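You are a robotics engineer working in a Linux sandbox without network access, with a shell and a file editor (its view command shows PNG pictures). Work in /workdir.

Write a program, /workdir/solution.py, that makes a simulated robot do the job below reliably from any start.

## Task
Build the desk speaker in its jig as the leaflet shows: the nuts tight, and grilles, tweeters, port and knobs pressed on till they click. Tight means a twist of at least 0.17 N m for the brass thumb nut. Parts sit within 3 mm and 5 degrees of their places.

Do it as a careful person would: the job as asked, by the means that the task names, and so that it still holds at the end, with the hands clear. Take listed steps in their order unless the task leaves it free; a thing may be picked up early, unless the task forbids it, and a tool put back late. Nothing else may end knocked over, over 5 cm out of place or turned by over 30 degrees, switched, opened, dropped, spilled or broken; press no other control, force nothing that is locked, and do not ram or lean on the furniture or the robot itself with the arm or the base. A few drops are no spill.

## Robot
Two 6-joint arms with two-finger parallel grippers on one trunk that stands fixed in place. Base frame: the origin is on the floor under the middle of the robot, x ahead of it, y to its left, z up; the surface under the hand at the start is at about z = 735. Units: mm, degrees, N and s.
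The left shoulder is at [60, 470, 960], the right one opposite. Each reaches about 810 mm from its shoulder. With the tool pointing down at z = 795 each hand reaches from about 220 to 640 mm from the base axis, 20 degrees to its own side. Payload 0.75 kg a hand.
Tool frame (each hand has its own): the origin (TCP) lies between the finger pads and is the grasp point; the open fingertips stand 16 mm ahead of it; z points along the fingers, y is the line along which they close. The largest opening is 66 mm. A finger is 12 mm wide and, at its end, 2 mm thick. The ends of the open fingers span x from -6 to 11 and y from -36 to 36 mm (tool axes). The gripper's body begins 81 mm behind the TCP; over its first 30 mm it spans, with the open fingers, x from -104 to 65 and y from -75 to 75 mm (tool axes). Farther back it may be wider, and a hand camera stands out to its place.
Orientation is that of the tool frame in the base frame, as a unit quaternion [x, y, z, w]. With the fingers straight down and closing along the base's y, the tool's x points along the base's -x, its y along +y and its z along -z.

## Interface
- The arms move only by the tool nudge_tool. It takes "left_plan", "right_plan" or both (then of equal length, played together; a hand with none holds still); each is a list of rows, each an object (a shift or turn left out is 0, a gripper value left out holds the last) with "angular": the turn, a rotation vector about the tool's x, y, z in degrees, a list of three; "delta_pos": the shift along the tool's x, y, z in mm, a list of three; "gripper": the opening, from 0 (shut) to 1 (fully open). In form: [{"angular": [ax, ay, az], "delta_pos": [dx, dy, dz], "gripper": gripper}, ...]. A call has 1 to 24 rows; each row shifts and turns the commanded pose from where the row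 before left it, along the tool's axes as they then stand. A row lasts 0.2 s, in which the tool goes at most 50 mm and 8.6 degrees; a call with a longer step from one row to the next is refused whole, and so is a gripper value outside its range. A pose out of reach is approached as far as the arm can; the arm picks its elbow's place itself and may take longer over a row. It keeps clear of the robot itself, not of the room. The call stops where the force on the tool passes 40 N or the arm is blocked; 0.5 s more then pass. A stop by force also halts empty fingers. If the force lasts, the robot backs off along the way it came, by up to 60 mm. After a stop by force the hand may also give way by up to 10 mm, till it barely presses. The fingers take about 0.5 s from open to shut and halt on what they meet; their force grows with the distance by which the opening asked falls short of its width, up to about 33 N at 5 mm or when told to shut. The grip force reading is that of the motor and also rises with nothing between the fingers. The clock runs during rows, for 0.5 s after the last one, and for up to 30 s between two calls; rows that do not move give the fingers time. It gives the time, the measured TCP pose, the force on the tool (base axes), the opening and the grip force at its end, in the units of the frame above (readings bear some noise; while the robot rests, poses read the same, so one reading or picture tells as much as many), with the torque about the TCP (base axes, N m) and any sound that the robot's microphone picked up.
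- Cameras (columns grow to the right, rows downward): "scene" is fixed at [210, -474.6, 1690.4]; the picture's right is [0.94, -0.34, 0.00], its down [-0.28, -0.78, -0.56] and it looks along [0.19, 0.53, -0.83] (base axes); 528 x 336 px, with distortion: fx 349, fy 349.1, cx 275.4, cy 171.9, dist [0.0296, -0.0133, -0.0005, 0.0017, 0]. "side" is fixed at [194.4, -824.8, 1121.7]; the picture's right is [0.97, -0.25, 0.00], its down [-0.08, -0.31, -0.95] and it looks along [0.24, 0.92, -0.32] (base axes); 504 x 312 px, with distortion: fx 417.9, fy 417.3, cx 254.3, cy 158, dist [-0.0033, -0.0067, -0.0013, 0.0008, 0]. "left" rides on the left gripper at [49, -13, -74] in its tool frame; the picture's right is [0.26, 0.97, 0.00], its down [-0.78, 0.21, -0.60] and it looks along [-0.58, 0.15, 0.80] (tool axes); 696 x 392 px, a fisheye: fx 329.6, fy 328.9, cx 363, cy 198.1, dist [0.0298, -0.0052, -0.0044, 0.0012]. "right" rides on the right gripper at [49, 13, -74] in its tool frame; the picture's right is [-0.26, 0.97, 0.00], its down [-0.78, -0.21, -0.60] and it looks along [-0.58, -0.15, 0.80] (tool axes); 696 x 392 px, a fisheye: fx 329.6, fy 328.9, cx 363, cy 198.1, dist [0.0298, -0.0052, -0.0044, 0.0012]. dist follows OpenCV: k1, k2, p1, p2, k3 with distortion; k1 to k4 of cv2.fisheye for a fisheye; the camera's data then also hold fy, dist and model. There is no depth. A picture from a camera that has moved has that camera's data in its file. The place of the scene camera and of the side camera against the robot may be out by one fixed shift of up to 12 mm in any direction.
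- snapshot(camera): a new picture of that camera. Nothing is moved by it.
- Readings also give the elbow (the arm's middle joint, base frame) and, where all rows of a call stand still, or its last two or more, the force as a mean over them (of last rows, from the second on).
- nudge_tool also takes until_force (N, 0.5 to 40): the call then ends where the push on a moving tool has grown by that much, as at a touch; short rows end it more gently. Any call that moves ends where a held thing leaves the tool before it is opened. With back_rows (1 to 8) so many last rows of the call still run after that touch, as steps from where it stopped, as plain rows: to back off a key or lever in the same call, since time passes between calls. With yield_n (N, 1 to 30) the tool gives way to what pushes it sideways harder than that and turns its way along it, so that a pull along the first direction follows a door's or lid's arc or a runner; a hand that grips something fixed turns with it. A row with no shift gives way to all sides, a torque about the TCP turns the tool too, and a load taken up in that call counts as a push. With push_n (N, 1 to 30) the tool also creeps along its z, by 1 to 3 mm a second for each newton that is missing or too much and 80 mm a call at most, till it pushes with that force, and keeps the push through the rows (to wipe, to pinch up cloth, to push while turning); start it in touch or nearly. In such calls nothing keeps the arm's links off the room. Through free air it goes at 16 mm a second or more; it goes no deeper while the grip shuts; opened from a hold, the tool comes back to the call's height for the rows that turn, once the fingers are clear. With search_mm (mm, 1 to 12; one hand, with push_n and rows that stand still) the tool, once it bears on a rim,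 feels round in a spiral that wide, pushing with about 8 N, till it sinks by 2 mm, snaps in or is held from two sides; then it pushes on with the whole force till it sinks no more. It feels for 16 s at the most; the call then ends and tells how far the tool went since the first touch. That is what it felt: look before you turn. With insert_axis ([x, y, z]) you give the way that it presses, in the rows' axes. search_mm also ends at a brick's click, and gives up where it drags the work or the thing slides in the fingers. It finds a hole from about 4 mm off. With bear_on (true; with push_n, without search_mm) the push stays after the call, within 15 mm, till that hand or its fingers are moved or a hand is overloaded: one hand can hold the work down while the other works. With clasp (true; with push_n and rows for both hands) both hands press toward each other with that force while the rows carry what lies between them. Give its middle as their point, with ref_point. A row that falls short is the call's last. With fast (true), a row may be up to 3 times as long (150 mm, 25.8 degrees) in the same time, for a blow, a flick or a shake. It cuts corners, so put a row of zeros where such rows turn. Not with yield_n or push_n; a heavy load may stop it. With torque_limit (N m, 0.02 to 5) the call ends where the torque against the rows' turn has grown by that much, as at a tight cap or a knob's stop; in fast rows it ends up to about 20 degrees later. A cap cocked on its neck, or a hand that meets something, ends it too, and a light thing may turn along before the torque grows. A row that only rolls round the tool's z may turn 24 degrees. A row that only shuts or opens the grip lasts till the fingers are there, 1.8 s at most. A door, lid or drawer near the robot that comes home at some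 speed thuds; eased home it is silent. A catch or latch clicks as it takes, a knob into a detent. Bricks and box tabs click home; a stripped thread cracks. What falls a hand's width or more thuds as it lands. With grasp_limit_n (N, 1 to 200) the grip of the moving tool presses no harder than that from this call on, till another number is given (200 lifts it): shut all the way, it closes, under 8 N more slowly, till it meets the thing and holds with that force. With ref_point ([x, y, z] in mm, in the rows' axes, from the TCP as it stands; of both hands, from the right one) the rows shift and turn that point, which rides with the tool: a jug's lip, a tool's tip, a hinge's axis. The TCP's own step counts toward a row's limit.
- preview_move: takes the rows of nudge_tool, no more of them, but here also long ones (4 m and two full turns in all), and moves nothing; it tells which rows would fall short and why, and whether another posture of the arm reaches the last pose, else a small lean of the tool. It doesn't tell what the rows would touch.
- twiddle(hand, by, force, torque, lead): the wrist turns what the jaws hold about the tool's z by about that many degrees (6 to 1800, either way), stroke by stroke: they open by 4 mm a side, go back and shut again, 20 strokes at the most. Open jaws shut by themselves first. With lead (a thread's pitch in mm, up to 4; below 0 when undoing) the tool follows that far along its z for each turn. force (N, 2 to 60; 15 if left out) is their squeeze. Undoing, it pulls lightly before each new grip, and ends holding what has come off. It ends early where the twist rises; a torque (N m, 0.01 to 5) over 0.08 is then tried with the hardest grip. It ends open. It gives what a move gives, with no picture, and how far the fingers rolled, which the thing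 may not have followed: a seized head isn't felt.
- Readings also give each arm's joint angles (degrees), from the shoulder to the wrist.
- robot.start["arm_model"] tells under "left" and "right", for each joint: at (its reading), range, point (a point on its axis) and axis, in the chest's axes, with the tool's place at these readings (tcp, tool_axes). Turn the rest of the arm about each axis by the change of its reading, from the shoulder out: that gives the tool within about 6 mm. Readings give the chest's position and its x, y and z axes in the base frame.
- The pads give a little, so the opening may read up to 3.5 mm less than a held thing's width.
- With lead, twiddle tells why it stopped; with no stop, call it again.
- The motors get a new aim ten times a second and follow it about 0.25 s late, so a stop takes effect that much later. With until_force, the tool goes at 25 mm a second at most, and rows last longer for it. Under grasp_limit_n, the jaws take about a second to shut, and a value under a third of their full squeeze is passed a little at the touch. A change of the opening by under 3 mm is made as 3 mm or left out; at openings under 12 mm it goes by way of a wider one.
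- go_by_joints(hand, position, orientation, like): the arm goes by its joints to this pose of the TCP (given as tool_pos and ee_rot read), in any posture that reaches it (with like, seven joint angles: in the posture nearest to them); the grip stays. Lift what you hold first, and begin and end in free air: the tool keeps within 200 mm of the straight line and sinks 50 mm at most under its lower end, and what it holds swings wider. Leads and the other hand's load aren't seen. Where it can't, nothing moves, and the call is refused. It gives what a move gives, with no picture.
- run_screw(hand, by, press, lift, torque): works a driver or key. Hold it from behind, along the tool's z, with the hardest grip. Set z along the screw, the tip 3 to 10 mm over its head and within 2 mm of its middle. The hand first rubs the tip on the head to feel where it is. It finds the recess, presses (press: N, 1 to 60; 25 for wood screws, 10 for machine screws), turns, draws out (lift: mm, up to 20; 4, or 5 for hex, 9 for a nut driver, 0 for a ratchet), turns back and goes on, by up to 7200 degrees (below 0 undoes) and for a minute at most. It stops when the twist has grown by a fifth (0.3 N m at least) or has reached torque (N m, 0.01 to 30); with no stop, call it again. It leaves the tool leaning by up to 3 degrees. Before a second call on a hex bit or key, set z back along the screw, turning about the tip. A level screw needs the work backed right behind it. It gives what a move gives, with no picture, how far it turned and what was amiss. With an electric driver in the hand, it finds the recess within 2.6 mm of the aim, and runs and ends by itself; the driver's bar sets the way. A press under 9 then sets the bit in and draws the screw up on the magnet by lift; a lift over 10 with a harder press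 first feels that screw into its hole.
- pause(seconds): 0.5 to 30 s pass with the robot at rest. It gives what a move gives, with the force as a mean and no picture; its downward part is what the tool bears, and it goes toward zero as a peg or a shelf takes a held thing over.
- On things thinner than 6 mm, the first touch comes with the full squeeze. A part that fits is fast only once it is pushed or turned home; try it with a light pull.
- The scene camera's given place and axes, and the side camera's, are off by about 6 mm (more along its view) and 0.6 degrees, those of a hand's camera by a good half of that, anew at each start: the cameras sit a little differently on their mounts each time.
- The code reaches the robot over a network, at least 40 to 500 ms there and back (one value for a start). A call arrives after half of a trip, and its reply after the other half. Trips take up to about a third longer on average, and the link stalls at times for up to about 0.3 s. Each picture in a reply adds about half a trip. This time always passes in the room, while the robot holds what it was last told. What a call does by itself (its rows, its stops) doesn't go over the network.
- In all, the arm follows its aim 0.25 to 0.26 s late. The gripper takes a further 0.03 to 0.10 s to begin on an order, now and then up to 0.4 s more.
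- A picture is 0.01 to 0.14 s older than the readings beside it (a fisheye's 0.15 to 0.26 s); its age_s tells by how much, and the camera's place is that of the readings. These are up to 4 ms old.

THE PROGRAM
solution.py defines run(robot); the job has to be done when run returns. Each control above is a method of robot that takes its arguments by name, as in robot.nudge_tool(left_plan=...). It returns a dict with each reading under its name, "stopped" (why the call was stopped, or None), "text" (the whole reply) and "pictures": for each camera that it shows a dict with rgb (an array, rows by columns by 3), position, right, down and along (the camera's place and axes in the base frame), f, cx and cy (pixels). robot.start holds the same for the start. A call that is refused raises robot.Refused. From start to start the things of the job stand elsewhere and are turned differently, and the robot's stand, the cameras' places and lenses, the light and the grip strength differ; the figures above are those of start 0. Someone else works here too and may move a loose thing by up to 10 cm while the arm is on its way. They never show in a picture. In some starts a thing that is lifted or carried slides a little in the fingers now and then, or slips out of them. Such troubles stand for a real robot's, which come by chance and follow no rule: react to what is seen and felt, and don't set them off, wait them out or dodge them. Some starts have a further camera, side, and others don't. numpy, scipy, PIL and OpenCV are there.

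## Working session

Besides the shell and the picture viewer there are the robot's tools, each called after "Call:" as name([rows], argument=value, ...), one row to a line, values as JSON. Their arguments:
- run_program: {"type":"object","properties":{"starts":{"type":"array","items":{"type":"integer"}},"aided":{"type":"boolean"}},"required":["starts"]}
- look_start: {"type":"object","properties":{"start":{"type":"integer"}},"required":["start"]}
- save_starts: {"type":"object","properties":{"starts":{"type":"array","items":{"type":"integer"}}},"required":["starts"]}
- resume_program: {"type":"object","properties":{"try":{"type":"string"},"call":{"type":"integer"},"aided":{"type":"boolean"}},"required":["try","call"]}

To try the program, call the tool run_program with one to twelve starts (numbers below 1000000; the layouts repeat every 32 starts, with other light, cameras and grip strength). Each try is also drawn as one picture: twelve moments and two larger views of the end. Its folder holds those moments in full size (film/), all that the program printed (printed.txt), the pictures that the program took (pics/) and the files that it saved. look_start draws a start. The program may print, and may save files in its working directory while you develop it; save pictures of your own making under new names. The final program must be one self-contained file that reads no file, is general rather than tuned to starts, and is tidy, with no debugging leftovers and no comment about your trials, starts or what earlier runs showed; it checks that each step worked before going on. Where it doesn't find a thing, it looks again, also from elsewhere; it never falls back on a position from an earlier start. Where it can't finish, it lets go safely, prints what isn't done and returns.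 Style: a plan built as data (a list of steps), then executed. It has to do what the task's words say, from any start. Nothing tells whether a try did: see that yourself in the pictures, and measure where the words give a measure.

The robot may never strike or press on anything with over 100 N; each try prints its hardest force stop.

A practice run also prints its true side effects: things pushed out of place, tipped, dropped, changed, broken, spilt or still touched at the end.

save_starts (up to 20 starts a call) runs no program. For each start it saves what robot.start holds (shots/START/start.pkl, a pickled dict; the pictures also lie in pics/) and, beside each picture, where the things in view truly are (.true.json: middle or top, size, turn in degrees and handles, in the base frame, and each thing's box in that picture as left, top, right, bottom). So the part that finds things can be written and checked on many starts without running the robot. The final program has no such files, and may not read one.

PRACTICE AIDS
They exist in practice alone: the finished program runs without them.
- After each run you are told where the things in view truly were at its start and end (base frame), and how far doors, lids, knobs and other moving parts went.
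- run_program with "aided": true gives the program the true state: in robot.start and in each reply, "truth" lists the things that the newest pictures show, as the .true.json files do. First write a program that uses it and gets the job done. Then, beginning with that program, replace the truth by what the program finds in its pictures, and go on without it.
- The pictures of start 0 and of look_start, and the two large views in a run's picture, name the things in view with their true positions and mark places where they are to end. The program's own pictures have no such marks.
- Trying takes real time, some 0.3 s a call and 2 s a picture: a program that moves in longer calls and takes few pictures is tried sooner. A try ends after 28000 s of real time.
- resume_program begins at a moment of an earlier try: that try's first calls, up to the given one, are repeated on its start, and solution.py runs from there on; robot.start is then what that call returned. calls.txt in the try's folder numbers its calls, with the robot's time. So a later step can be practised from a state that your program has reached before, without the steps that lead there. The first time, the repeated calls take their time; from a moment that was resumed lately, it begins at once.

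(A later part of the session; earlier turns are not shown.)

```bash
cd /workdir; cat src/k_hand.py
```

```text
# ---------------------------------------------------------------------------------------------
# Taking a part, and feeling it into its seat
# ---------------------------------------------------------------------------------------------

CAUGHT = 2.4  # a part that stays this far above where it was sent has caught on something
SCRUB_FORCE, SCRUB_DRAG = 2.6, 2.0
WALL_FORCE = 0.35
LONGEST_DESCENT = 24.0  # of the open fingers, before it is checked that nothing is in their way
PRESSED_IN = 1.8  # by this much the readings take a hand to be too low after it has pressed
MOST_PIVOT = 10.0  # of a round part between the fingers
LANES = (0, 1.5, 0, -1.5, -3, -1, 1, 3, 1, -2)


class Handler(Scout):
    @property
    def held(self):
        """The pose of the held part."""
        return self.arms.tool(self.hold.side) @ inv(self.hold.G)

    @property
    def foot(self):
        """The middle of the held part's underside, in tool axes."""
        return inv(self.hold.G)[:3, 3]

    @property
    def missed(self):
        """Whether the fingers have shut on nothing."""
        return self.arms.width(self.hold.side) < 0.6 * self.hold.grip.width

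    @property
    def tipped(self):
        """Whether a round part has turned between the fingers, or shows so much deeper in them as it then does."""
        hold = self.hold
        return angle_between(hold.G, hold.planned) > MOST_PIVOT or (inv(hold.planned) - inv(hold.G))[2, 3] > 6

    def height_over(self, T):
        return (self.held - T)[2, 3]

    def felt(self, target):
        """The target, shifted level to under the held part."""
        return shifted(target, (self.held - target)[:3, 3] * (1, 1, 0))

    def carry(self, T, speed, rest=2):
        """Takes the held part to a pose. Tells whether nothing stopped it."""
        return self.arms.go(self.hold.side, T @ self.hold.G, speed, rest=rest)

    def settle(self, T):
        """Brings the held part over a pose more closely than one move does."""
        aim = T
        for _ in range(4):
            ran = self.carry(aim, CREEP)
            miss = (T - self.held)[:3, 3] * (1, 1, 0)
            trace("settle", twist_between(T, self.held, T[:3, 3]))
            if not ran or np.linalg.norm(miss) < 0.6:
                return
            aim = shifted(aim, 0.4 * miss)

    def grasp(self, part, hold, goal, most_short=4.0):
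        """Brings the open fingers down to a pose and shuts them on the part. Tells whether they hold it."""
        arms, kind, side, width = self.arms, part.kind, hold.side, hold.grip.width
        clear = (arms.tool(side) - goal)[2, 3]
        for height in np.linspace(clear, 0, int(clear / LONGEST_DESCENT) + 2)[1:]:
            arms.go(side, lifted(goal, height), 2 * CREEP, rest=2)
            miss = (inv(lifted(goal, height)) @ arms.tool(side))[:3, 3]
            trace("down", miss)
            if -miss[2] > (6 if height else most_short):
                arms.rise(side, clear - height + 7)
                return False
        if kind.round and np.linalg.norm(miss[::2]) > 2.5:
            arms.go(side, goal @ pose(-0.4 * miss * (1, 0, 1)), CREEP, rest=2)
            miss = (inv(goal) @ arms.tool(side))[:3, 3]
            trace("down again", miss)
        arms.squeeze(side, kind.squeeze)
        trace("shut", arms.width(side), arms.reply[side + "_grip_force"], (inv(goal) @ arms.tool(side))[:3, 3])
        if not 0.6 * width < arms.width(side) < width + 3:
            self.open_and_rise(side, max(width, arms.width(side)) + RELEASE_SLACK, clear + 7)
            return False
        self.hold, hold.G = hold, hold.G @ pose(miss * (1, 0, 1))
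        arms.load[side], arms.gripped[side] = (kind.weight, apply(inv(hold.G), kind.middle)), arms.width(side)
        return True

    def pick(self, part, leg):
        arms, hold, kind, side = self.arms, leg.hold, part.kind, leg.hold.side
        part.T, arms.anchored[side] = part.T @ leg.first_turn, False
        self.bench.awkward.append(part.T @ hold.G)
        found = self.sight(self.look_over(part, hold), part, 30, 6.0)
        if found:
            self.close_in(side, lifted(part.T @ hold.G, kind.height - hold.grip.point[2] + 8), hold.grip.width + PICK_SLACK)
            found = not (kind.round or kind.tilt) or self.sight(arms.look(side), part, 10, 2.0)
        if not (found and self.grasp(part, hold, part.T @ hold.G)):
            raise Lost("the fingers did not get hold of it" if found else "it is not where it was")
        self.bench.awkward.pop()
        hold.G, hold.planned = leg.last_turn @ hold.G, leg.last_turn @ hold.planned
        arms.rise(side, 25)

    def open_and_rise(self, side, opening, height):
        """Eases off whatever the hand bears, opens it and lifts it clear."""
        arms = self.arms
        arms.unload(side)
        here = arms.tool(side)
        motion = Motion(arms, side).to(here).rest(1).grip(opening)
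        arms.play(motion.through(sum(paced(arms.path(side, here, lifted(here, height)), GENTLE), [])))

    def let_go(self, part):
        hold, part.T, self.hold = self.hold, self.held, None
        top = max(part.T[2, 3] + part.kind.height, self.bench.relief(part).top_under(part.T[:3, 3]))
        self.open_and_rise(hold.side, hold.grip.width + RELEASE_SLACK,
                           top + 10 - apply(self.arms.tool(hold.side), TIP)[2])

    def feed(self, target, floor, free=()):
        """Lowers the held part by steps to a height over a pose, with long ones through the free heights.

        Tells whether it got there without catching."""
        while True:
            height = self.height_over(target)
            stride = min(14, height - free[0]) if free and free[0] + 4.5 < height < free[1] else 4.5
            height = max(floor, height - stride)
            ran = self.carry(lifted(target, height), max(CREEP, stride / 2))
            trace("feed", height, twist_between(target, self.held, target[:3, 3]))
            if not ran or self.height_over(target) > height + CAUGHT:
                return False
            if height == floor:
                return True

    def rubbing(self, target, radius, lanes):
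        """Rubs the held part about on what it has caught on. Gives lane by lane how far it has sunk.

        The arm is stiff only toward its shoulder, so the strokes go that way while their lane drifts aside."""
        side, caught = self.hold.side, self.height_over(target)
        if not self.arms.anchored[side]:
            return
        self.arms.play(Motion(self.arms, side).to(lifted(target, caught) @ self.hold.G, -SCRUB_FORCE * UP, self.foot).rest(2))
        trace("lean", twist_between(target, self.held, target[:3, 3]))
        yield caught - self.height_over(target)
        out = unit((target[:3, 3] - SHOULDER[side]) * (1, 1, 0))
        aside = np.cross(UP, out)
        lane, bias = (self.held - target)[:3, 3] @ aside, 0.0
        for count, goal in enumerate(lanes):
            motion = Motion(self.arms, side)
            turn = upright(0, 0, 0, np.degrees(1.2 / radius) * np.sin(2.4 * count) if radius else 0)
            for row in range(9):
                way = (-1) ** (count + row // 3)
                swing = way * (2 * (row % 3) - 1) / 3 * (1.6 + 0.12 * count)
                T = shifted(target, swing * out + (bias + lane + (goal - lane) * (row + 1) / 9) * aside + caught * UP)
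                motion.to(T @ turn @ self.hold.G, way * SCRUB_DRAG * out - SCRUB_FORCE * UP, self.foot)
            if not (self.arms.anchored[side] and self.arms.play(motion)):
                return
            offset = (self.held - target)[:3, 3]
            trace("scrub", goal, offset @ aside, offset @ out, offset[2], twist_between(target, self.held, target[:3, 3])[3:])
            yield caught - offset[2]
            lane, bias = goal, np.clip(bias + 0.6 * (goal - offset @ aside), -4, 4)

    def work_down(self, kind, target, floor, enough, free=(), entry=0):
        """Feeds the held part down, rubbing it about where it catches above the height that is enough.

        Gives the pose that it then is over, or None where it doesn't go on.
        A round part that is past its entry is rubbed only a little, as that tips it."""
        aimed = target
        for _ in range(6):
            if self.feed(target, floor, free) or self.height_over(target) <= enough:
                return target
            count = 0 if kind is DIVIDER else 4 if kind.round and self.height_over(target) < entry - 2.5 else len(LANES)
            lanes = self.rubbing((aimed + target) / 2, 0 if kind.round else kind.radius, LANES[:count])
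            if not any(sinking > 2 for sinking in lanes):
                return self.felt(target) if self.height_over(target) <= enough else None
            target = self.felt(target)
        return None

    def line_up(self, part, step):
        """Brings the held part to just over its first touch. Gives the pose that it is to be let go at, as seen."""
        seen = None
        for _ in range(4):
            view = self.arms.look(self.hold.side)
            shown = self.see_held(view, part)
            if part.kind.round and (shown < 0.2 or self.tipped):
                raise Trouble("it has tipped between the fingers")
            fit = self.see_host(view)
            if fit and (seen is None or fit.count > seen.count / 2):
                seen = fit
            if seen is None:
                raise Trouble("the cabinet does not show")
            ready = lifted(seen.T @ step.release @ step.slant.pose(), step.entry + 6)
            miss = twist_between(self.held, ready, ready[:3, 3])
            trace("line up", miss)
            if np.linalg.norm(miss[:2]) < 3 and -8 < miss[2] < 2.5 and np.linalg.norm(miss[3:]) < 2.0:
                break
            self.carry(ready, GENTLE, rest=3)
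        return seen.T @ step.release

    def dip(self, part, step, target):
        """Puts the part's lowest corner in, brings that up to the walls, and rights the part about it.

        Gives the seat's pose as felt, or None where the corner doesn't go in."""
        slant, depth = step.slant, step.entry - step.slant.depth
        if slant is SQUARE:
            return target
        if self.work_down(part.kind, target @ slant.pose(), depth, depth + CAUGHT) is None:
            return None
        off_wall = unit(target[:3, :3] @ slant.shift)
        aside = np.cross(UP, off_wall)
        target = shifted(target, apply(self.held - target @ slant.pose(), slant.corner) @ aside * aside)
        trace("corner in", twist_between(target @ slant.pose(), self.held, apply(target, slant.corner) + depth * UP))
        poses = [lifted(target @ slant.pose(*shares), depth) @ self.hold.G for shares in slant.righting]
        self.arms.play(Motion(self.arms, self.hold.side).through(poses, -WALL_FORCE * off_wall, self.foot).rest(2))
        trace("dipped", twist_between(target, self.held, target[:3, 3] + depth * UP))
        return self.felt(target)

    def insert(self, part, step):
        """Works the held part down into its seat, with a new look for each try. Gives the seat's pose as seen."""
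        for _ in range(3):
            aimed = self.line_up(part, step)
            target = self.dip(part, step, aimed)
            if target is not None:
                target = self.work_down(part.kind, target, -2.0, min(7.5, 0.58 * step.entry), (8, step.entry - 7),
                                        step.entry)
            if target is not None:
                return aimed
            self.back_out(aimed, step)
        raise Trouble("it does not go in")

    def back_out(self, target, step):
        self.arms.rise(self.hold.side, step.entry + 12 - self.height_over(target), 2 * CREEP, rest=3)
        self.arms.anchor(self.hold.side)

    def square(self, part):
        """Levels a divider in the grip, and feels how far it stands out, by pressing its edge on the cabinet's end wall."""
        hold, side = self.hold, self.hold.side
        hold.G = turned(hold.G, hold.planned[:3, :3] @ hold.G[:3, :3].T, apply(hold.G, PINCH))
        wall = self.bench.cabinet @ pose((0, MIRROR[side] * END_WALL, RIM))
        self.travel(side, lifted(wall, 18) @ hold.G, part)
        self.feed(wall, -16.0, (6, 30))
        self.arms.press(side, (9,), PINCH, 8 * wall[:3, 0])
        trace("squared", twist_between(wall, self.held, wall[:3, 3]))
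        if abs(self.height_over(wall)) < 18:
            hold.G = lifted(hold.G, self.height_over(wall) + PRESSED_IN)
        self.arms.rise(side, 20)
```

```bash
cd /workdir; cat src/l_work.py; cat src/m_run.py
```

```text
# ---------------------------------------------------------------------------------------------
# Fixing the parts
# ---------------------------------------------------------------------------------------------

GRIP_PRESSES, TIP_PRESSES = (11, 17), (14, 22, 28, 33)
THREAD_LEAD, THREAD_BEGINS = 0.85, 6.1
POISE_SLACKS, STUD_AIMS = (0.5, 0.6, 0.7, 0.9, 1.2), ((0, 0), (-1.5, 0), (1.5, 0), (0, 1.5), (0, -1.5))
FEATHER_SQUEEZE, FIRM_SQUEEZE = 1.5, 14  # under the first a nut gives way in the fingers
MOST_DRIFT = 2.5
IDLE_TWIST, BEARING_TWIST = 0.06, 0.1
# The twist is read with some scatter: a nut is tight once one reading has reached the first of these, or two the second, ...
TIGHT_TWISTS = (0.35, 0.3, 0.27, 0.25, 0.23, 0.22, 0.21, 0.2)
SLOT_AIMS = (0, 2, -2, 4, -4)
FAR_END_LOW = pose(R=rot_y(1))  # pushed near its other end, a divider can't jam that way round
PAD_TOP, PAD_GAP, PAD_SLACKS = 23.5, 49.5, (1.2, 1.3, 1.5, 1.7, 2.0, 2.4, 2.8)
SWEEP_SPEED = 6.0
MOST_TRIES, MOST_SWEEPS = 12, 5


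def sits(kind, seat, T, slack, most_turn=5.0):
    """Whether a part at T counts as in its seat, as far as one picture can tell."""
    twist = twist_between(seat, T, apply(seat, kind.middle))
    aside, turn, tilt = (np.linalg.norm(twist[axes]) for axes in ([0, 1], [3, 4, 5], [3, 4]))
    return aside < slack and abs(twist[2]) < 3.7 and turn < most_turn and np.radians(tilt) * kind.radius < 5


def tight(twists):
    return any(twist >= least for twist, least in zip(sorted(twists, reverse=True), TIGHT_TWISTS))


class Builder(Handler):
    def set_down(self, part, step):
        self.see_held(self.arms.look(self.hold.side), part)
        target = self.bench.cabinet @ step.seat
        self.feed(target, -3.5, (4, 40))
        target = self.felt(target)
        self.let_go(part)
        part.T = target

    def tip_down(self, part, step):
        self.feed(self.bench.cabinet @ step.seat, -2.0, (4, 40))
        self.let_go(part)

    def sweep(self, part, step):
        """Lowers the amplifier into the lane and pushes along it, as long as the hand keeps up."""
        arms, side, cabinet = self.arms, self.hold.side, self.bench.cabinet
        self.see_held(arms.look(side), part)
        if not self.feed(cabinet @ step.release, SWEEP_HEIGHT, (18, RIM + 20)):
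            raise Trouble("it does not get down behind the cabinet")
        runs = np.linspace(0, step.length, int(step.length / SWEEP_SPEED) + 2)[1:]
        for stage in np.array_split(runs, len(runs) // 7 + 1):
            poses = [cabinet @ step.along(run, SWEEP_HEIGHT) for run in stage]
            ran = arms.play(Motion(arms, side).through([T @ self.hold.G for T in poses]).rest(1))
            lag = step.way * (poses[-1] - self.held)[1, 3]
            trace("sweep", stage[-1], twist_between(poses[-1], self.held, poses[-1][:3, 3]), arms.reply[side + "_force"])
            if not ran or lag > SWEEP_GAP:
                break
        self.carry(shifted(self.held, -SWEEP_GAP * step.way * cabinet[:3, 1]), 2 * CREEP, rest=0)
        arms.rise(side, 30)

    def find_seated(self, part, step, hold):
        """Looks at a part that has been let go. Gives its seat's pose and its own as they show."""
        part.T, hold.G = self.bench.cabinet @ step.seat, hold.planned
        seen = self.see_seated(self.look_over(part, hold), part, step.seat)
        if seen is None:
            raise Lost("it is not in its seat")
        return seen

    def check(self, part, step, hold):
        if not sits(part.kind, *self.find_seated(part, step, hold), step.slack):
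            raise Trouble("it sits askew")

    def leave(self, part, step):
        """Lets the part go, and makes sure that it sits in its seat."""
        hold = self.hold
        self.let_go(part)
        self.check(part, step, hold)

    def lay_in(self, part, step):
        self.insert(part, step)
        self.leave(part, step)

    def bed_down(self, part, step):
        """Lays a pad in. Nothing guides it, so it is shifted by its top till it lies true."""
        hold, lean, allowance = self.hold, step.release[:3, :3], np.zeros(3)
        cramped = np.clip((abs(hold.pitch) - 14) / 10, 0, 1)  # slanting fingers are wider between the walls
        aimed = self.insert(part, step)
        self.settle(aimed)
        host = self.see_host(self.arms.look(hold.side))
        if host and distance(host.T @ step.release, aimed) < 7:
            self.settle(shifted(aimed, (host.T @ step.release - aimed)[:3, 3] * (1, 1, 0)))
        self.let_go(part)
        for count, slack in enumerate(PAD_SLACKS):
            seat, T = self.find_seated(part, step, hold)
            if sits(PAD, seat, T, max(slack, 2.4 * cramped), 3.5):
                return
            allowance -= (count > 0) * np.clip((T - seat)[:3, 3], -3, 3) * (0.5, 0.5, 0)
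            hold.G = lifted(hold.planned, PAD_TOP + cramped - hold.grip.point[2])
            goal = turned(T @ hold.G, lean, apply(T @ hold.G, TIP))
            self.close_in(hold.side, lifted(goal, 14), PAD_GAP - 1.5 * cramped)
            if self.grasp(part, hold, goal, 3 - 0.8 * cramped):
                self.arms.rise(hold.side, 4.5, CREEP)
                self.settle(shifted(seat, allowance) @ pose((0, 0, 4.5), lean))
                self.let_go(part)
            elif cramped:
                break
        self.check(part, step, hold)

    def enter_slots(self, part, step, aimed):
        """Gets a divider's ends into their slots, the near one first. Gives how many are in, and the seat's pose."""
        target = self.dip(part, step, aimed)
        if target is None:
            return 0, aimed
        if not self.feed(target, step.entry - 17):
            return 1, target
        self.see_swing(self.arms.look(self.hold.side), part, target @ inv(step.seat))
        far_end = apply(inv(target) @ self.held, -step.slant.corner)
        trace("far end", far_end)
        return 1 + (far_end[2] < step.entry - 9), target

    def slide_in(self, part, step):
        """Slides a divider down its slots. After a catch it is levelled anew, and aimed otherwise."""
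        hold, catches = self.hold, [0, 0]
        for _ in range(2 * len(SLOT_AIMS) - 1):
            aimed = self.line_up(part, step)
            near, far = (SLOT_AIMS[count % len(SLOT_AIMS)] for count in catches)
            aim = turned(pose((-1.5 * (catches[1] % 2), near, 0)), rot_z(np.degrees(far / part.kind.size[0])), step.slant.corner)
            ends, target = self.enter_slots(part, step, aimed @ aim)
            if ends == 2:
                self.work_down(part.kind, target @ FAR_END_LOW, -2.0, 8, (8, step.entry - 22))
                trace("slide from", self.height_over(target))
                return self.leave(part, step)
            catches[ends] += 1
            trace("catches", catches)
            self.back_out(aimed, step)
            self.square(part)
            self.travel(hold.side, step.approach(self.bench.cabinet) @ hold.G, part)
        raise Trouble("it does not go in")

    def push_on_rim(self, part, side, top, corner):
        """Presses with a corner of the fingertips, from a pose of the hand. Tells whether something snapped."""
        arms, snaps = self.arms, self.arms.snaps
        self.close_in(side, lifted(top, 5), part.kind.rim)
        arms.go(side, lifted(top, -2.5), CREEP, rest=1)
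        trace("on top", twist_between(top, arms.tool(side), apply(top, corner)), arms.width(side))
        if arms.snaps == snaps:
            arms.press(side, TIP_PRESSES, corner)
        arms.rise(side, 15)
        return arms.snaps > snaps

    def click_in(self, part, step):
        """Pushes the part home in the grip, or else with the fingertips on its rim, toward where that stands higher."""
        arms, hold, snaps = self.arms, self.hold, self.arms.snaps
        self.insert(part, step)
        R, middle = arms.tool(hold.side)[:3, :3], apply(self.held, part.kind.level * UP)
        corner = TIP + np.array([TIP_HALF_WIDTH * np.clip(-R[2, 0] / 0.1, -1, 1), 0, 0])
        if arms.snaps == snaps:
            arms.press(hold.side, GRIP_PRESSES, self.foot)
        self.let_go(part)
        if arms.snaps > snaps:
            return
        for count in range(3):
            seat, T = self.find_seated(part, step, hold)
            if count == 2 or distance(seat, T) > 6 or (T - seat)[2, 3] > step.entry - 2:
                break
            along = unit(R[:, 0] * (1, 1, 0))
            high = np.clip(-50 * (T - seat)[:3, 2] @ along, -6, 6) * along
            if self.push_on_rim(part, hold.side, pose(middle + high - R @ corner, R), corner):
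                return
        raise Trouble("it does not click")

    def swing(self, motion, T, start, end):
        """Adds the rows that turn the hand clockwise about a nut at T, from one angle to another."""
        def path(s):
            return T @ upright(0, 0, 0, -start - s * (end - start)) @ self.hold.G
        return motion.through(sum(paced(path, TRAVEL, 22 - 0.2 * abs(self.hold.pitch)), []))

    def stroke(self, T, start, squeeze):
        """Turns the nut at T from an angle to the stroke's end. Gives its axis as it has drawn the hand aside, or None."""
        arms, side, before = self.arms, self.hold.side, self.held
        across = unit(arms.tool(side)[:3, 1] * (1, 1, 0))
        ran = arms.play(self.swing(Motion(arms, side, True).grip(0), T, start, self.hold.stroke).rest(2), grasp_limit_n=squeeze)
        drawn, along, turn = (self.held - before)[:3, 3], np.cross(across, UP), np.radians(self.hold.stroke)
        trace("stroke", (T - self.bench.cabinet)[2, 3] - FACE, arms.twist(side), drawn, arms.width(side))
        if not ran or start or self.missed:
            return None
        off = drawn @ along / (1 - np.cos(turn))
        return before[:3, 3] + off * along + (drawn @ across - off * np.sin(turn)) * across

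    def poise(self, T):
        """Lowers the held part to a pose from just over it, again till it hangs true there. Tells whether nothing stopped it."""
        aim = T
        for slack in POISE_SLACKS:
            poses = [lifted(aim, height) @ self.hold.G for height in (2.5, 5, 5, 3.5, 2, 1, 0)]
            if not self.arms.play(Motion(self.arms, self.hold.side).through(poses).rest(2)):
                return False
            miss = (T - self.held)[:3, 3] * (1, 1, 0)
            trace("settle", twist_between(T, self.held, T[:3, 3]))
            if np.linalg.norm(miss) < slack:
                break
            aim = shifted(aim, 0.55 * miss)
        return True

    def set_on_stud(self, part, step, target):
        """Sinks the nut straight on its stud in a feather grip, so that nothing is jolted, and gives it a first turn."""
        arms, side = self.arms, self.hold.side
        if not self.poise(lifted(target, step.entry + 4.5)):
            return
        poses = [lifted(arms.tool(side), depth) for depth in np.linspace(0, 3.5 - self.height_over(target), 6)[1:]]
        arms.unload(side)
        ran = arms.play(Motion(arms, side).grip(0).onward(poses).rest(3), grasp_limit_n=FEATHER_SQUEEZE)
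        trace("feed", twist_between(target, self.held, target[:3, 3]), arms.width(side))
        self.see_held(arms.look(side), part)
        trace("sunk", twist_between(target, self.held, target[:3, 3]), self.tipped)
        if ran and not self.tipped and not self.missed:
            self.stroke(lifted(self.felt(target), self.height_over(target) - 1.5), 0, NUT.squeeze)

    def stays_on(self):
        """Draws the fingers up in a feather grip. Tells whether the nut stays behind."""
        arms, side = self.arms, self.hold.side
        arms.unload(side)
        arms.squeeze(side, FEATHER_SQUEEZE)
        start, width = arms.tool(side), arms.width(side)
        arms.rise(side, 20, 2 * CREEP, rest=4)
        trace("pulled", (arms.tool(side) - start)[:3, 3], width, arms.width(side))
        return self.missed or arms.width(side) < width - 3 or (arms.tool(side) - start)[2, 3] < 12

    def regrip(self, T, angle):
        """Opens the fingers and turns them back round the nut, by way of the free air after a stop or a miss."""
        arms, side, opening = self.arms, self.hold.side, self.hold.grip.width + PICK_SLACK
        if arms.anchored[side] and not self.missed:
            arms.play(self.swing(Motion(arms, side, True).grip(opening), T, angle, 0).rest(2))
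            if arms.anchored[side] and abs(self.height_over(T)) < 3.5:
                return
        arms.play(Motion(arms, side).grip(opening))
        arms.rise(side, 20 - self.height_over(T))
        arms.anchor(side, anew=True)
        self.carry(lifted(T, 20), TRAVEL)
        self.carry(T, 2 * CREEP, rest=3)

    def tighten(self, T, idle):
        """Turns the nut on by small steps in the hardest grip, as long as it may be bearing and the fingers stay on it.

        idle: the twist that the wrist reads on a free nut. Gives the angle, and the twists beyond that."""
        arms, side, stroke = self.arms, self.hold.side, self.hold.stroke
        for squeeze in (NUT.squeeze, FULL_SQUEEZE):
            arms.squeeze(side, squeeze)
        angle, twists, gripped = 0.0, [0.0], self.held
        while arms.anchored[side] and angle < (stroke if max(twists) > BEARING_TWIST else min(50, stroke)):
            angle += 4 if twists[-1] > BEARING_TWIST else 10
            if arms.play(Motion(arms, side).to(T @ upright(0, 0, 0, -angle) @ self.hold.G).rest(1)) and not self.missed:
                twists.append(arms.twist(side) - idle)
            trace("tighten", angle, arms.twist(side) - idle, twist_between(T, self.held, T[:3, 3]), arms.width(side))
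            gripped = self.held if angle <= 10 else gripped
            if self.missed or tight(twists) or (max(twists) > BEARING_TWIST and distance(self.held, gripped) > MOST_DRIFT):
                break
        return angle, twists

    def nut_rise(self, part, seat, missed):
        """How much higher than thought the nut stands on its stud, as far as one picture is to be believed."""
        seen = self.see_seated(self.arms.look(self.hold.side), part, seat)
        if distance(*seen) > 7 if seen else missed:
            self.let_go(part)
            raise Lost("it has fallen off its stud")
        return 0.7 * (seen[1] - seen[0])[2, 3] if seen else 0

    def run_down(self, part, step, seat, height):
        """Turns the nut down stroke by stroke in a light grip. Near the end each stroke begins by tightening."""
        arms, hold, side, stroke = self.arms, self.hold, self.hold.side, self.hold.stroke
        hold.G, angle, idle, twists, axes = hold.planned, 0, [IDLE_TWIST], [], []
        for count in range(5000 // stroke + 6):
            felt = np.median([axis for axis in axes if axis is not None] or [seat[:3, 3]], axis=0)
            aside = np.clip((felt - seat[:3, 3]) * min(1, stroke / 180), -MOST_DRIFT, MOST_DRIFT)
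            centred, missed = shifted(seat, aside * (1, 1, 0)), self.missed
            trace("centred", (centred - seat)[:2, 3])
            self.regrip(lifted(centred, height), angle)
            if missed or count % (450 // stroke) == 0:
                height += self.nut_rise(part, lifted(step.seat, height), missed)
            T, angle, latest = lifted(centred, np.clip(height, 0, step.entry)), 0, [0.0]
            if height < 2 or count * stroke > 2600 or missed:
                angle, latest = self.tighten(T, np.median(idle))
            twists += latest
            if tight(twists):
                return self.let_go(part)
            if angle < stroke and arms.anchored[side] and not self.missed and max(latest) < 1.6 * BEARING_TWIST:
                axes.append(self.stroke(T, angle, FIRM_SQUEEZE if angle else NUT.squeeze))
                idle += [arms.twist(side)] * (axes[-1] is not None)
                angle = stroke
            height = max(0, height - THREAD_LEAD * angle / 360)
        self.let_go(part)
        raise Trouble("it does not get tight")

    def screw_on(self, part, step):
        """Starts the nut on its stud, aiming a little otherwise as long as it comes off again, and runs it down."""
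        arms, hold, side = self.arms, self.hold, self.hold.side
        for count in range(3):
            seat = self.line_up(part, step)
            along, across = STUD_AIMS[(count + 3 * len(self.bench.awkward)) % len(STUD_AIMS)]
            aside = unit(arms.tool(side)[:3, 1] * (1, 1, 0))
            self.set_on_stud(part, step, shifted(seat, along * np.cross(aside, UP) + across * aside))
            if self.stays_on():
                arms.play(Motion(arms, side).grip(hold.grip.width + PICK_SLACK))
                arms.anchored[side] = False
                return self.run_down(part, step, seat, THREAD_BEGINS - 0.5)
            arms.squeeze(side, NUT.squeeze)
            arms.gripped[side] = arms.width(side)
            arms.anchor(side)
            self.carry(step.approach(self.bench.cabinet), TRAVEL, rest=3)
        raise Trouble("it does not get on its stud")

    def resume(self, part, step):
        """Goes on with a nut that stands on its stud already."""
        planner = Planner(self.bench, part)
        holds = planner.giving(planner.holds, step)
        if not holds:
            raise Trouble("the nut is out of reach")
        hold = min(holds, key=lambda hold: holds[hold][0])
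        hold.G = hold.planned = holds[hold][1] @ hold.G
        seat, T = self.find_seated(part, step, hold)
        self.close_in(hold.side, lifted(seat, 30) @ hold.G, hold.grip.width + PICK_SLACK)
        host, self.hold = self.see_host(self.arms.look(hold.side), part), hold
        seat, height = host.T @ step.seat if host else seat, np.clip((T - seat)[2, 3], 0, THREAD_BEGINS)
        self.carry(lifted(seat, height), 2 * CREEP)
        self.run_down(part, step, seat, height)

    def choose(self, step, parts):
        """The part that suits a step best, and its first carry."""
        seat = self.bench.cabinet @ step.seat
        part, leg = min(((part, Planner(self.bench, part).first_leg(step)) for part in parts),
                        key=lambda pair: pair[1].cost + distance(pair[0].T, seat) / 300)
        if leg.hold: trace("LEG", step.kind.name, leg.cost, leg.step.finish, leg.hold.side, leg.hold.pitch, leg.hold.stroke, part.T[:3, 3],
              yaw_and_tilt(part.T @ leg.first_turn @ leg.hold.G)[0], (self.bench.cabinet @ leg.step.seat)[:3, 3],
              yaw_and_tilt(self.bench.cabinet @ leg.step.release @ leg.last_turn @ leg.hold.G)[0])
        return part, leg

    def put_back(self, part, T):
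        """Takes the held part back to where it was picked up."""
        self.travel(self.hold.side, lifted(T, 25) @ self.hold.planned, part)
        self.see_held(self.arms.look(self.hold.side), part)
        tipped = twist_between(T, self.held, T[:3, 3])[3:] * part.kind.round
        self.work_down(part.kind, turned(T, rot(tipped / 2), T[:3, 3]), -3.5, 7)
        self.let_go(part)
        part.T = T

    def put_down(self):
        """Lowers what a hand may still hold till it rests, and lets it go there."""
        if self.hold:
            self.feed(shifted(self.held, -self.height_over(upright(0, 0, TABLE)) * UP), -3.5)
            hold, self.hold = self.hold, None
            self.open_and_rise(hold.side, hold.grip.width + RELEASE_SLACK, 40)

    def attempt(self, part, leg):
        """One carry. A part that doesn't go in, or has served as a tool, is put back."""
        if leg.hold is None:
            raise Lost("it is out of reach")
        self.pick(part, leg)
        source = part.T @ inv(leg.last_turn)
        try:
            self.travel(leg.hold.side, leg.step.approach(self.bench.cabinet) @ leg.hold.G, part)
            getattr(self, leg.step.finish)(part, leg.step)
        except Lost:
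            raise
        except Trouble:
            if self.hold:
                self.bench.awkward.append(self.bench.cabinet @ leg.step.release @ leg.hold.planned)
                self.put_back(part, source)
            raise
        if self.hold:
            self.put_back(part, source)

    def recover(self, part, kind):
        """Finds a part again that is no longer where, or how, it was thought to be."""
        near = (self.held if self.hold else part.T)[:3, 3]
        if self.hold and self.arms.gripped[self.hold.side]:
            with suppress(Lost):
                self.put_down()
        self.hold = None
        self.bench.parts.remove(part)
        return self.look_for(kind, near)

    def perform(self, step):
        """Does a step, trying again with the same part where something goes wrong. Gives the part."""
        parts, self.bench.awkward = self.bench.loose(step.kind) or [self.look_for(step.kind)], []
        for _ in range(MOST_TRIES):
            part, leg = self.choose(step, parts)
            lost = part.kind is not step.kind
            try:
                if part.kind is NUT and distance(part.T, self.bench.cabinet @ step.seat) < 4:
                    self.resume(part, step)
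                    return part
                self.attempt(part, leg)
                if leg.step is step:
                    return part
            except Trouble as trouble:
                trace("LOST" if isinstance(trouble, Lost) else "TROUBLE", step.kind.name, trouble)
                lost = lost or isinstance(trouble, Lost) or self.hold
            parts = [self.recover(part, step.kind) if lost else part]
        raise Trouble(f"the {step.kind.name} could not be brought to its place")

    def prepare(self, plan):
        """Bares the battery, and sweeps out what lies behind the cabinet, where the fingers would not get at them."""
        bench = self.bench
        if step := uncovering(bench):
            self.perform(step)
            bench.find_parts([self.look_along(side) for side in SIDES])
        for _ in range(MOST_SWEEPS):
            step = best_sweep(bench, plan)
            if step is None:
                break
            trace("SWEEP", step.way, yaw_of(step.seat), step.seat[:2, 3], step.length, [(part.kind.name, T[:2, 3].round().tolist()) for part, T in step.loads.items()])
            self.perform(step)
            bench.parts = [part for part in bench.parts if part not in step.loads]
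            bench.find_parts([self.look_along(side) for side in SIDES])
        self.bench.awkward = []

    def fit(self, step):
        self.bench.mark_fitted(self.perform(step), step.seat)

    def withdraw(self):
        """Takes both hands clear."""
        with suppress(Trouble):
            self.put_down()
        for side in SIDES:
            with suppress(Trouble):
                self.travel(side, parking(side), rest=0)


# ---------------------------------------------------------------------------------------------
# The plan, in the leaflet's order
# ---------------------------------------------------------------------------------------------

# The fingers have room beside the battery only while they lean away from the near wall.
LEANING = Slant((18.5, 0, 0), (0, 15, 0), (-0.7, 0, 0))
# A pad is let fall the last bit, from a hand that leans away from the divider.
PAD_RELEASES = {s: Slant((0, 0, 0), (-4 * s, 0, 0), (0, 0, 12)) for s in SIGNS}
TO_THE_WALL = [(1, 0.5), (1, 0), (1, -0.2), (0.85, -0.2), (0.7, -0.3)]
BATTERY_CORNER = Slant((18.5, 33, 0), (-4, 0, 0), (-2, -3, 0), 5,
                       TO_THE_WALL + [(0.55, -0.4), (0.4, -0.5), (0.2, -0.5), (0, -0.5)])
# A divider's far end swings to and fro as it comes down, to find its slot.
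DIVIDER_CORNER = Slant((-60.4, 0, 0), (0, -8, 0), (2.5, 0, 0), 11,
                       TO_THE_WALL + [(0.6 - 0.6 * row / 16, -0.6, 2 * np.sin(row * np.pi / 4)) for row in range(17)])

PLAN = [
    Step(BATTERY, (-26, 0, FLOOR), 7.5, "lay_in", release=LEANING, slant=BATTERY_CORNER, hover=(0, 0, 28)),
    Step(AMPLIFIER, (31, 0, FLOOR), 9.0, "lay_in", hover=(-3, 0, 28)),
    Step(DIVIDER, (0, -42, FLOOR), 61.0, "slide_in", slant=DIVIDER_CORNER, stop=(0, 42, FLOOR)),
    Step(DIVIDER, (0, 42, FLOOR), 61.0, "slide_in", slant=DIVIDER_CORNER),
    *[Step(PAD, (0, s * 84.5, FLOOR), 49.0, "bed_down", release=PAD_RELEASES[s]) for s in (-1, 1)],
    Step(BAFFLE, (0, 0, RIM), 20.0, "lay_in", hover=(36, 0, 28), slack=8),
    *[Step(NUT, (x, y, FACE), 8.3, "screw_on", hover=(0, 0, 22)) for x, y in STUDS],
    *[Step(DRIVER, (-18, y, FACE - 21), 21.0, "lay_in") for y in (78, -78)],
    *[Step(GRILLE, (-18, y, FACE), 9.0, "click_in") for y in (78, -78)],
    Step(PORT, (-26, 0, FACE - 35.4), 35.4, "click_in"),
    *[Step(TWEETER, (38, y, FACE - 10.5), 10.5, "click_in") for y in (78, -78)],
    *[Step(KNOB, (39, y, FACE + 1), 13.0, "click_in") for y in (16, -16)],
]


def run(robot):
    builder, left = Builder(robot), list(PLAN)
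    try:
        builder.survey()
        builder.prepare(PLAN)
        while left:
            builder.fit(left[0])
            left.pop(0)
    except Trouble as trouble:
        print(f"Stopped: {trouble}. Not fitted: {', '.join(step.kind.name for step in left)}.")
    builder.withdraw()
```

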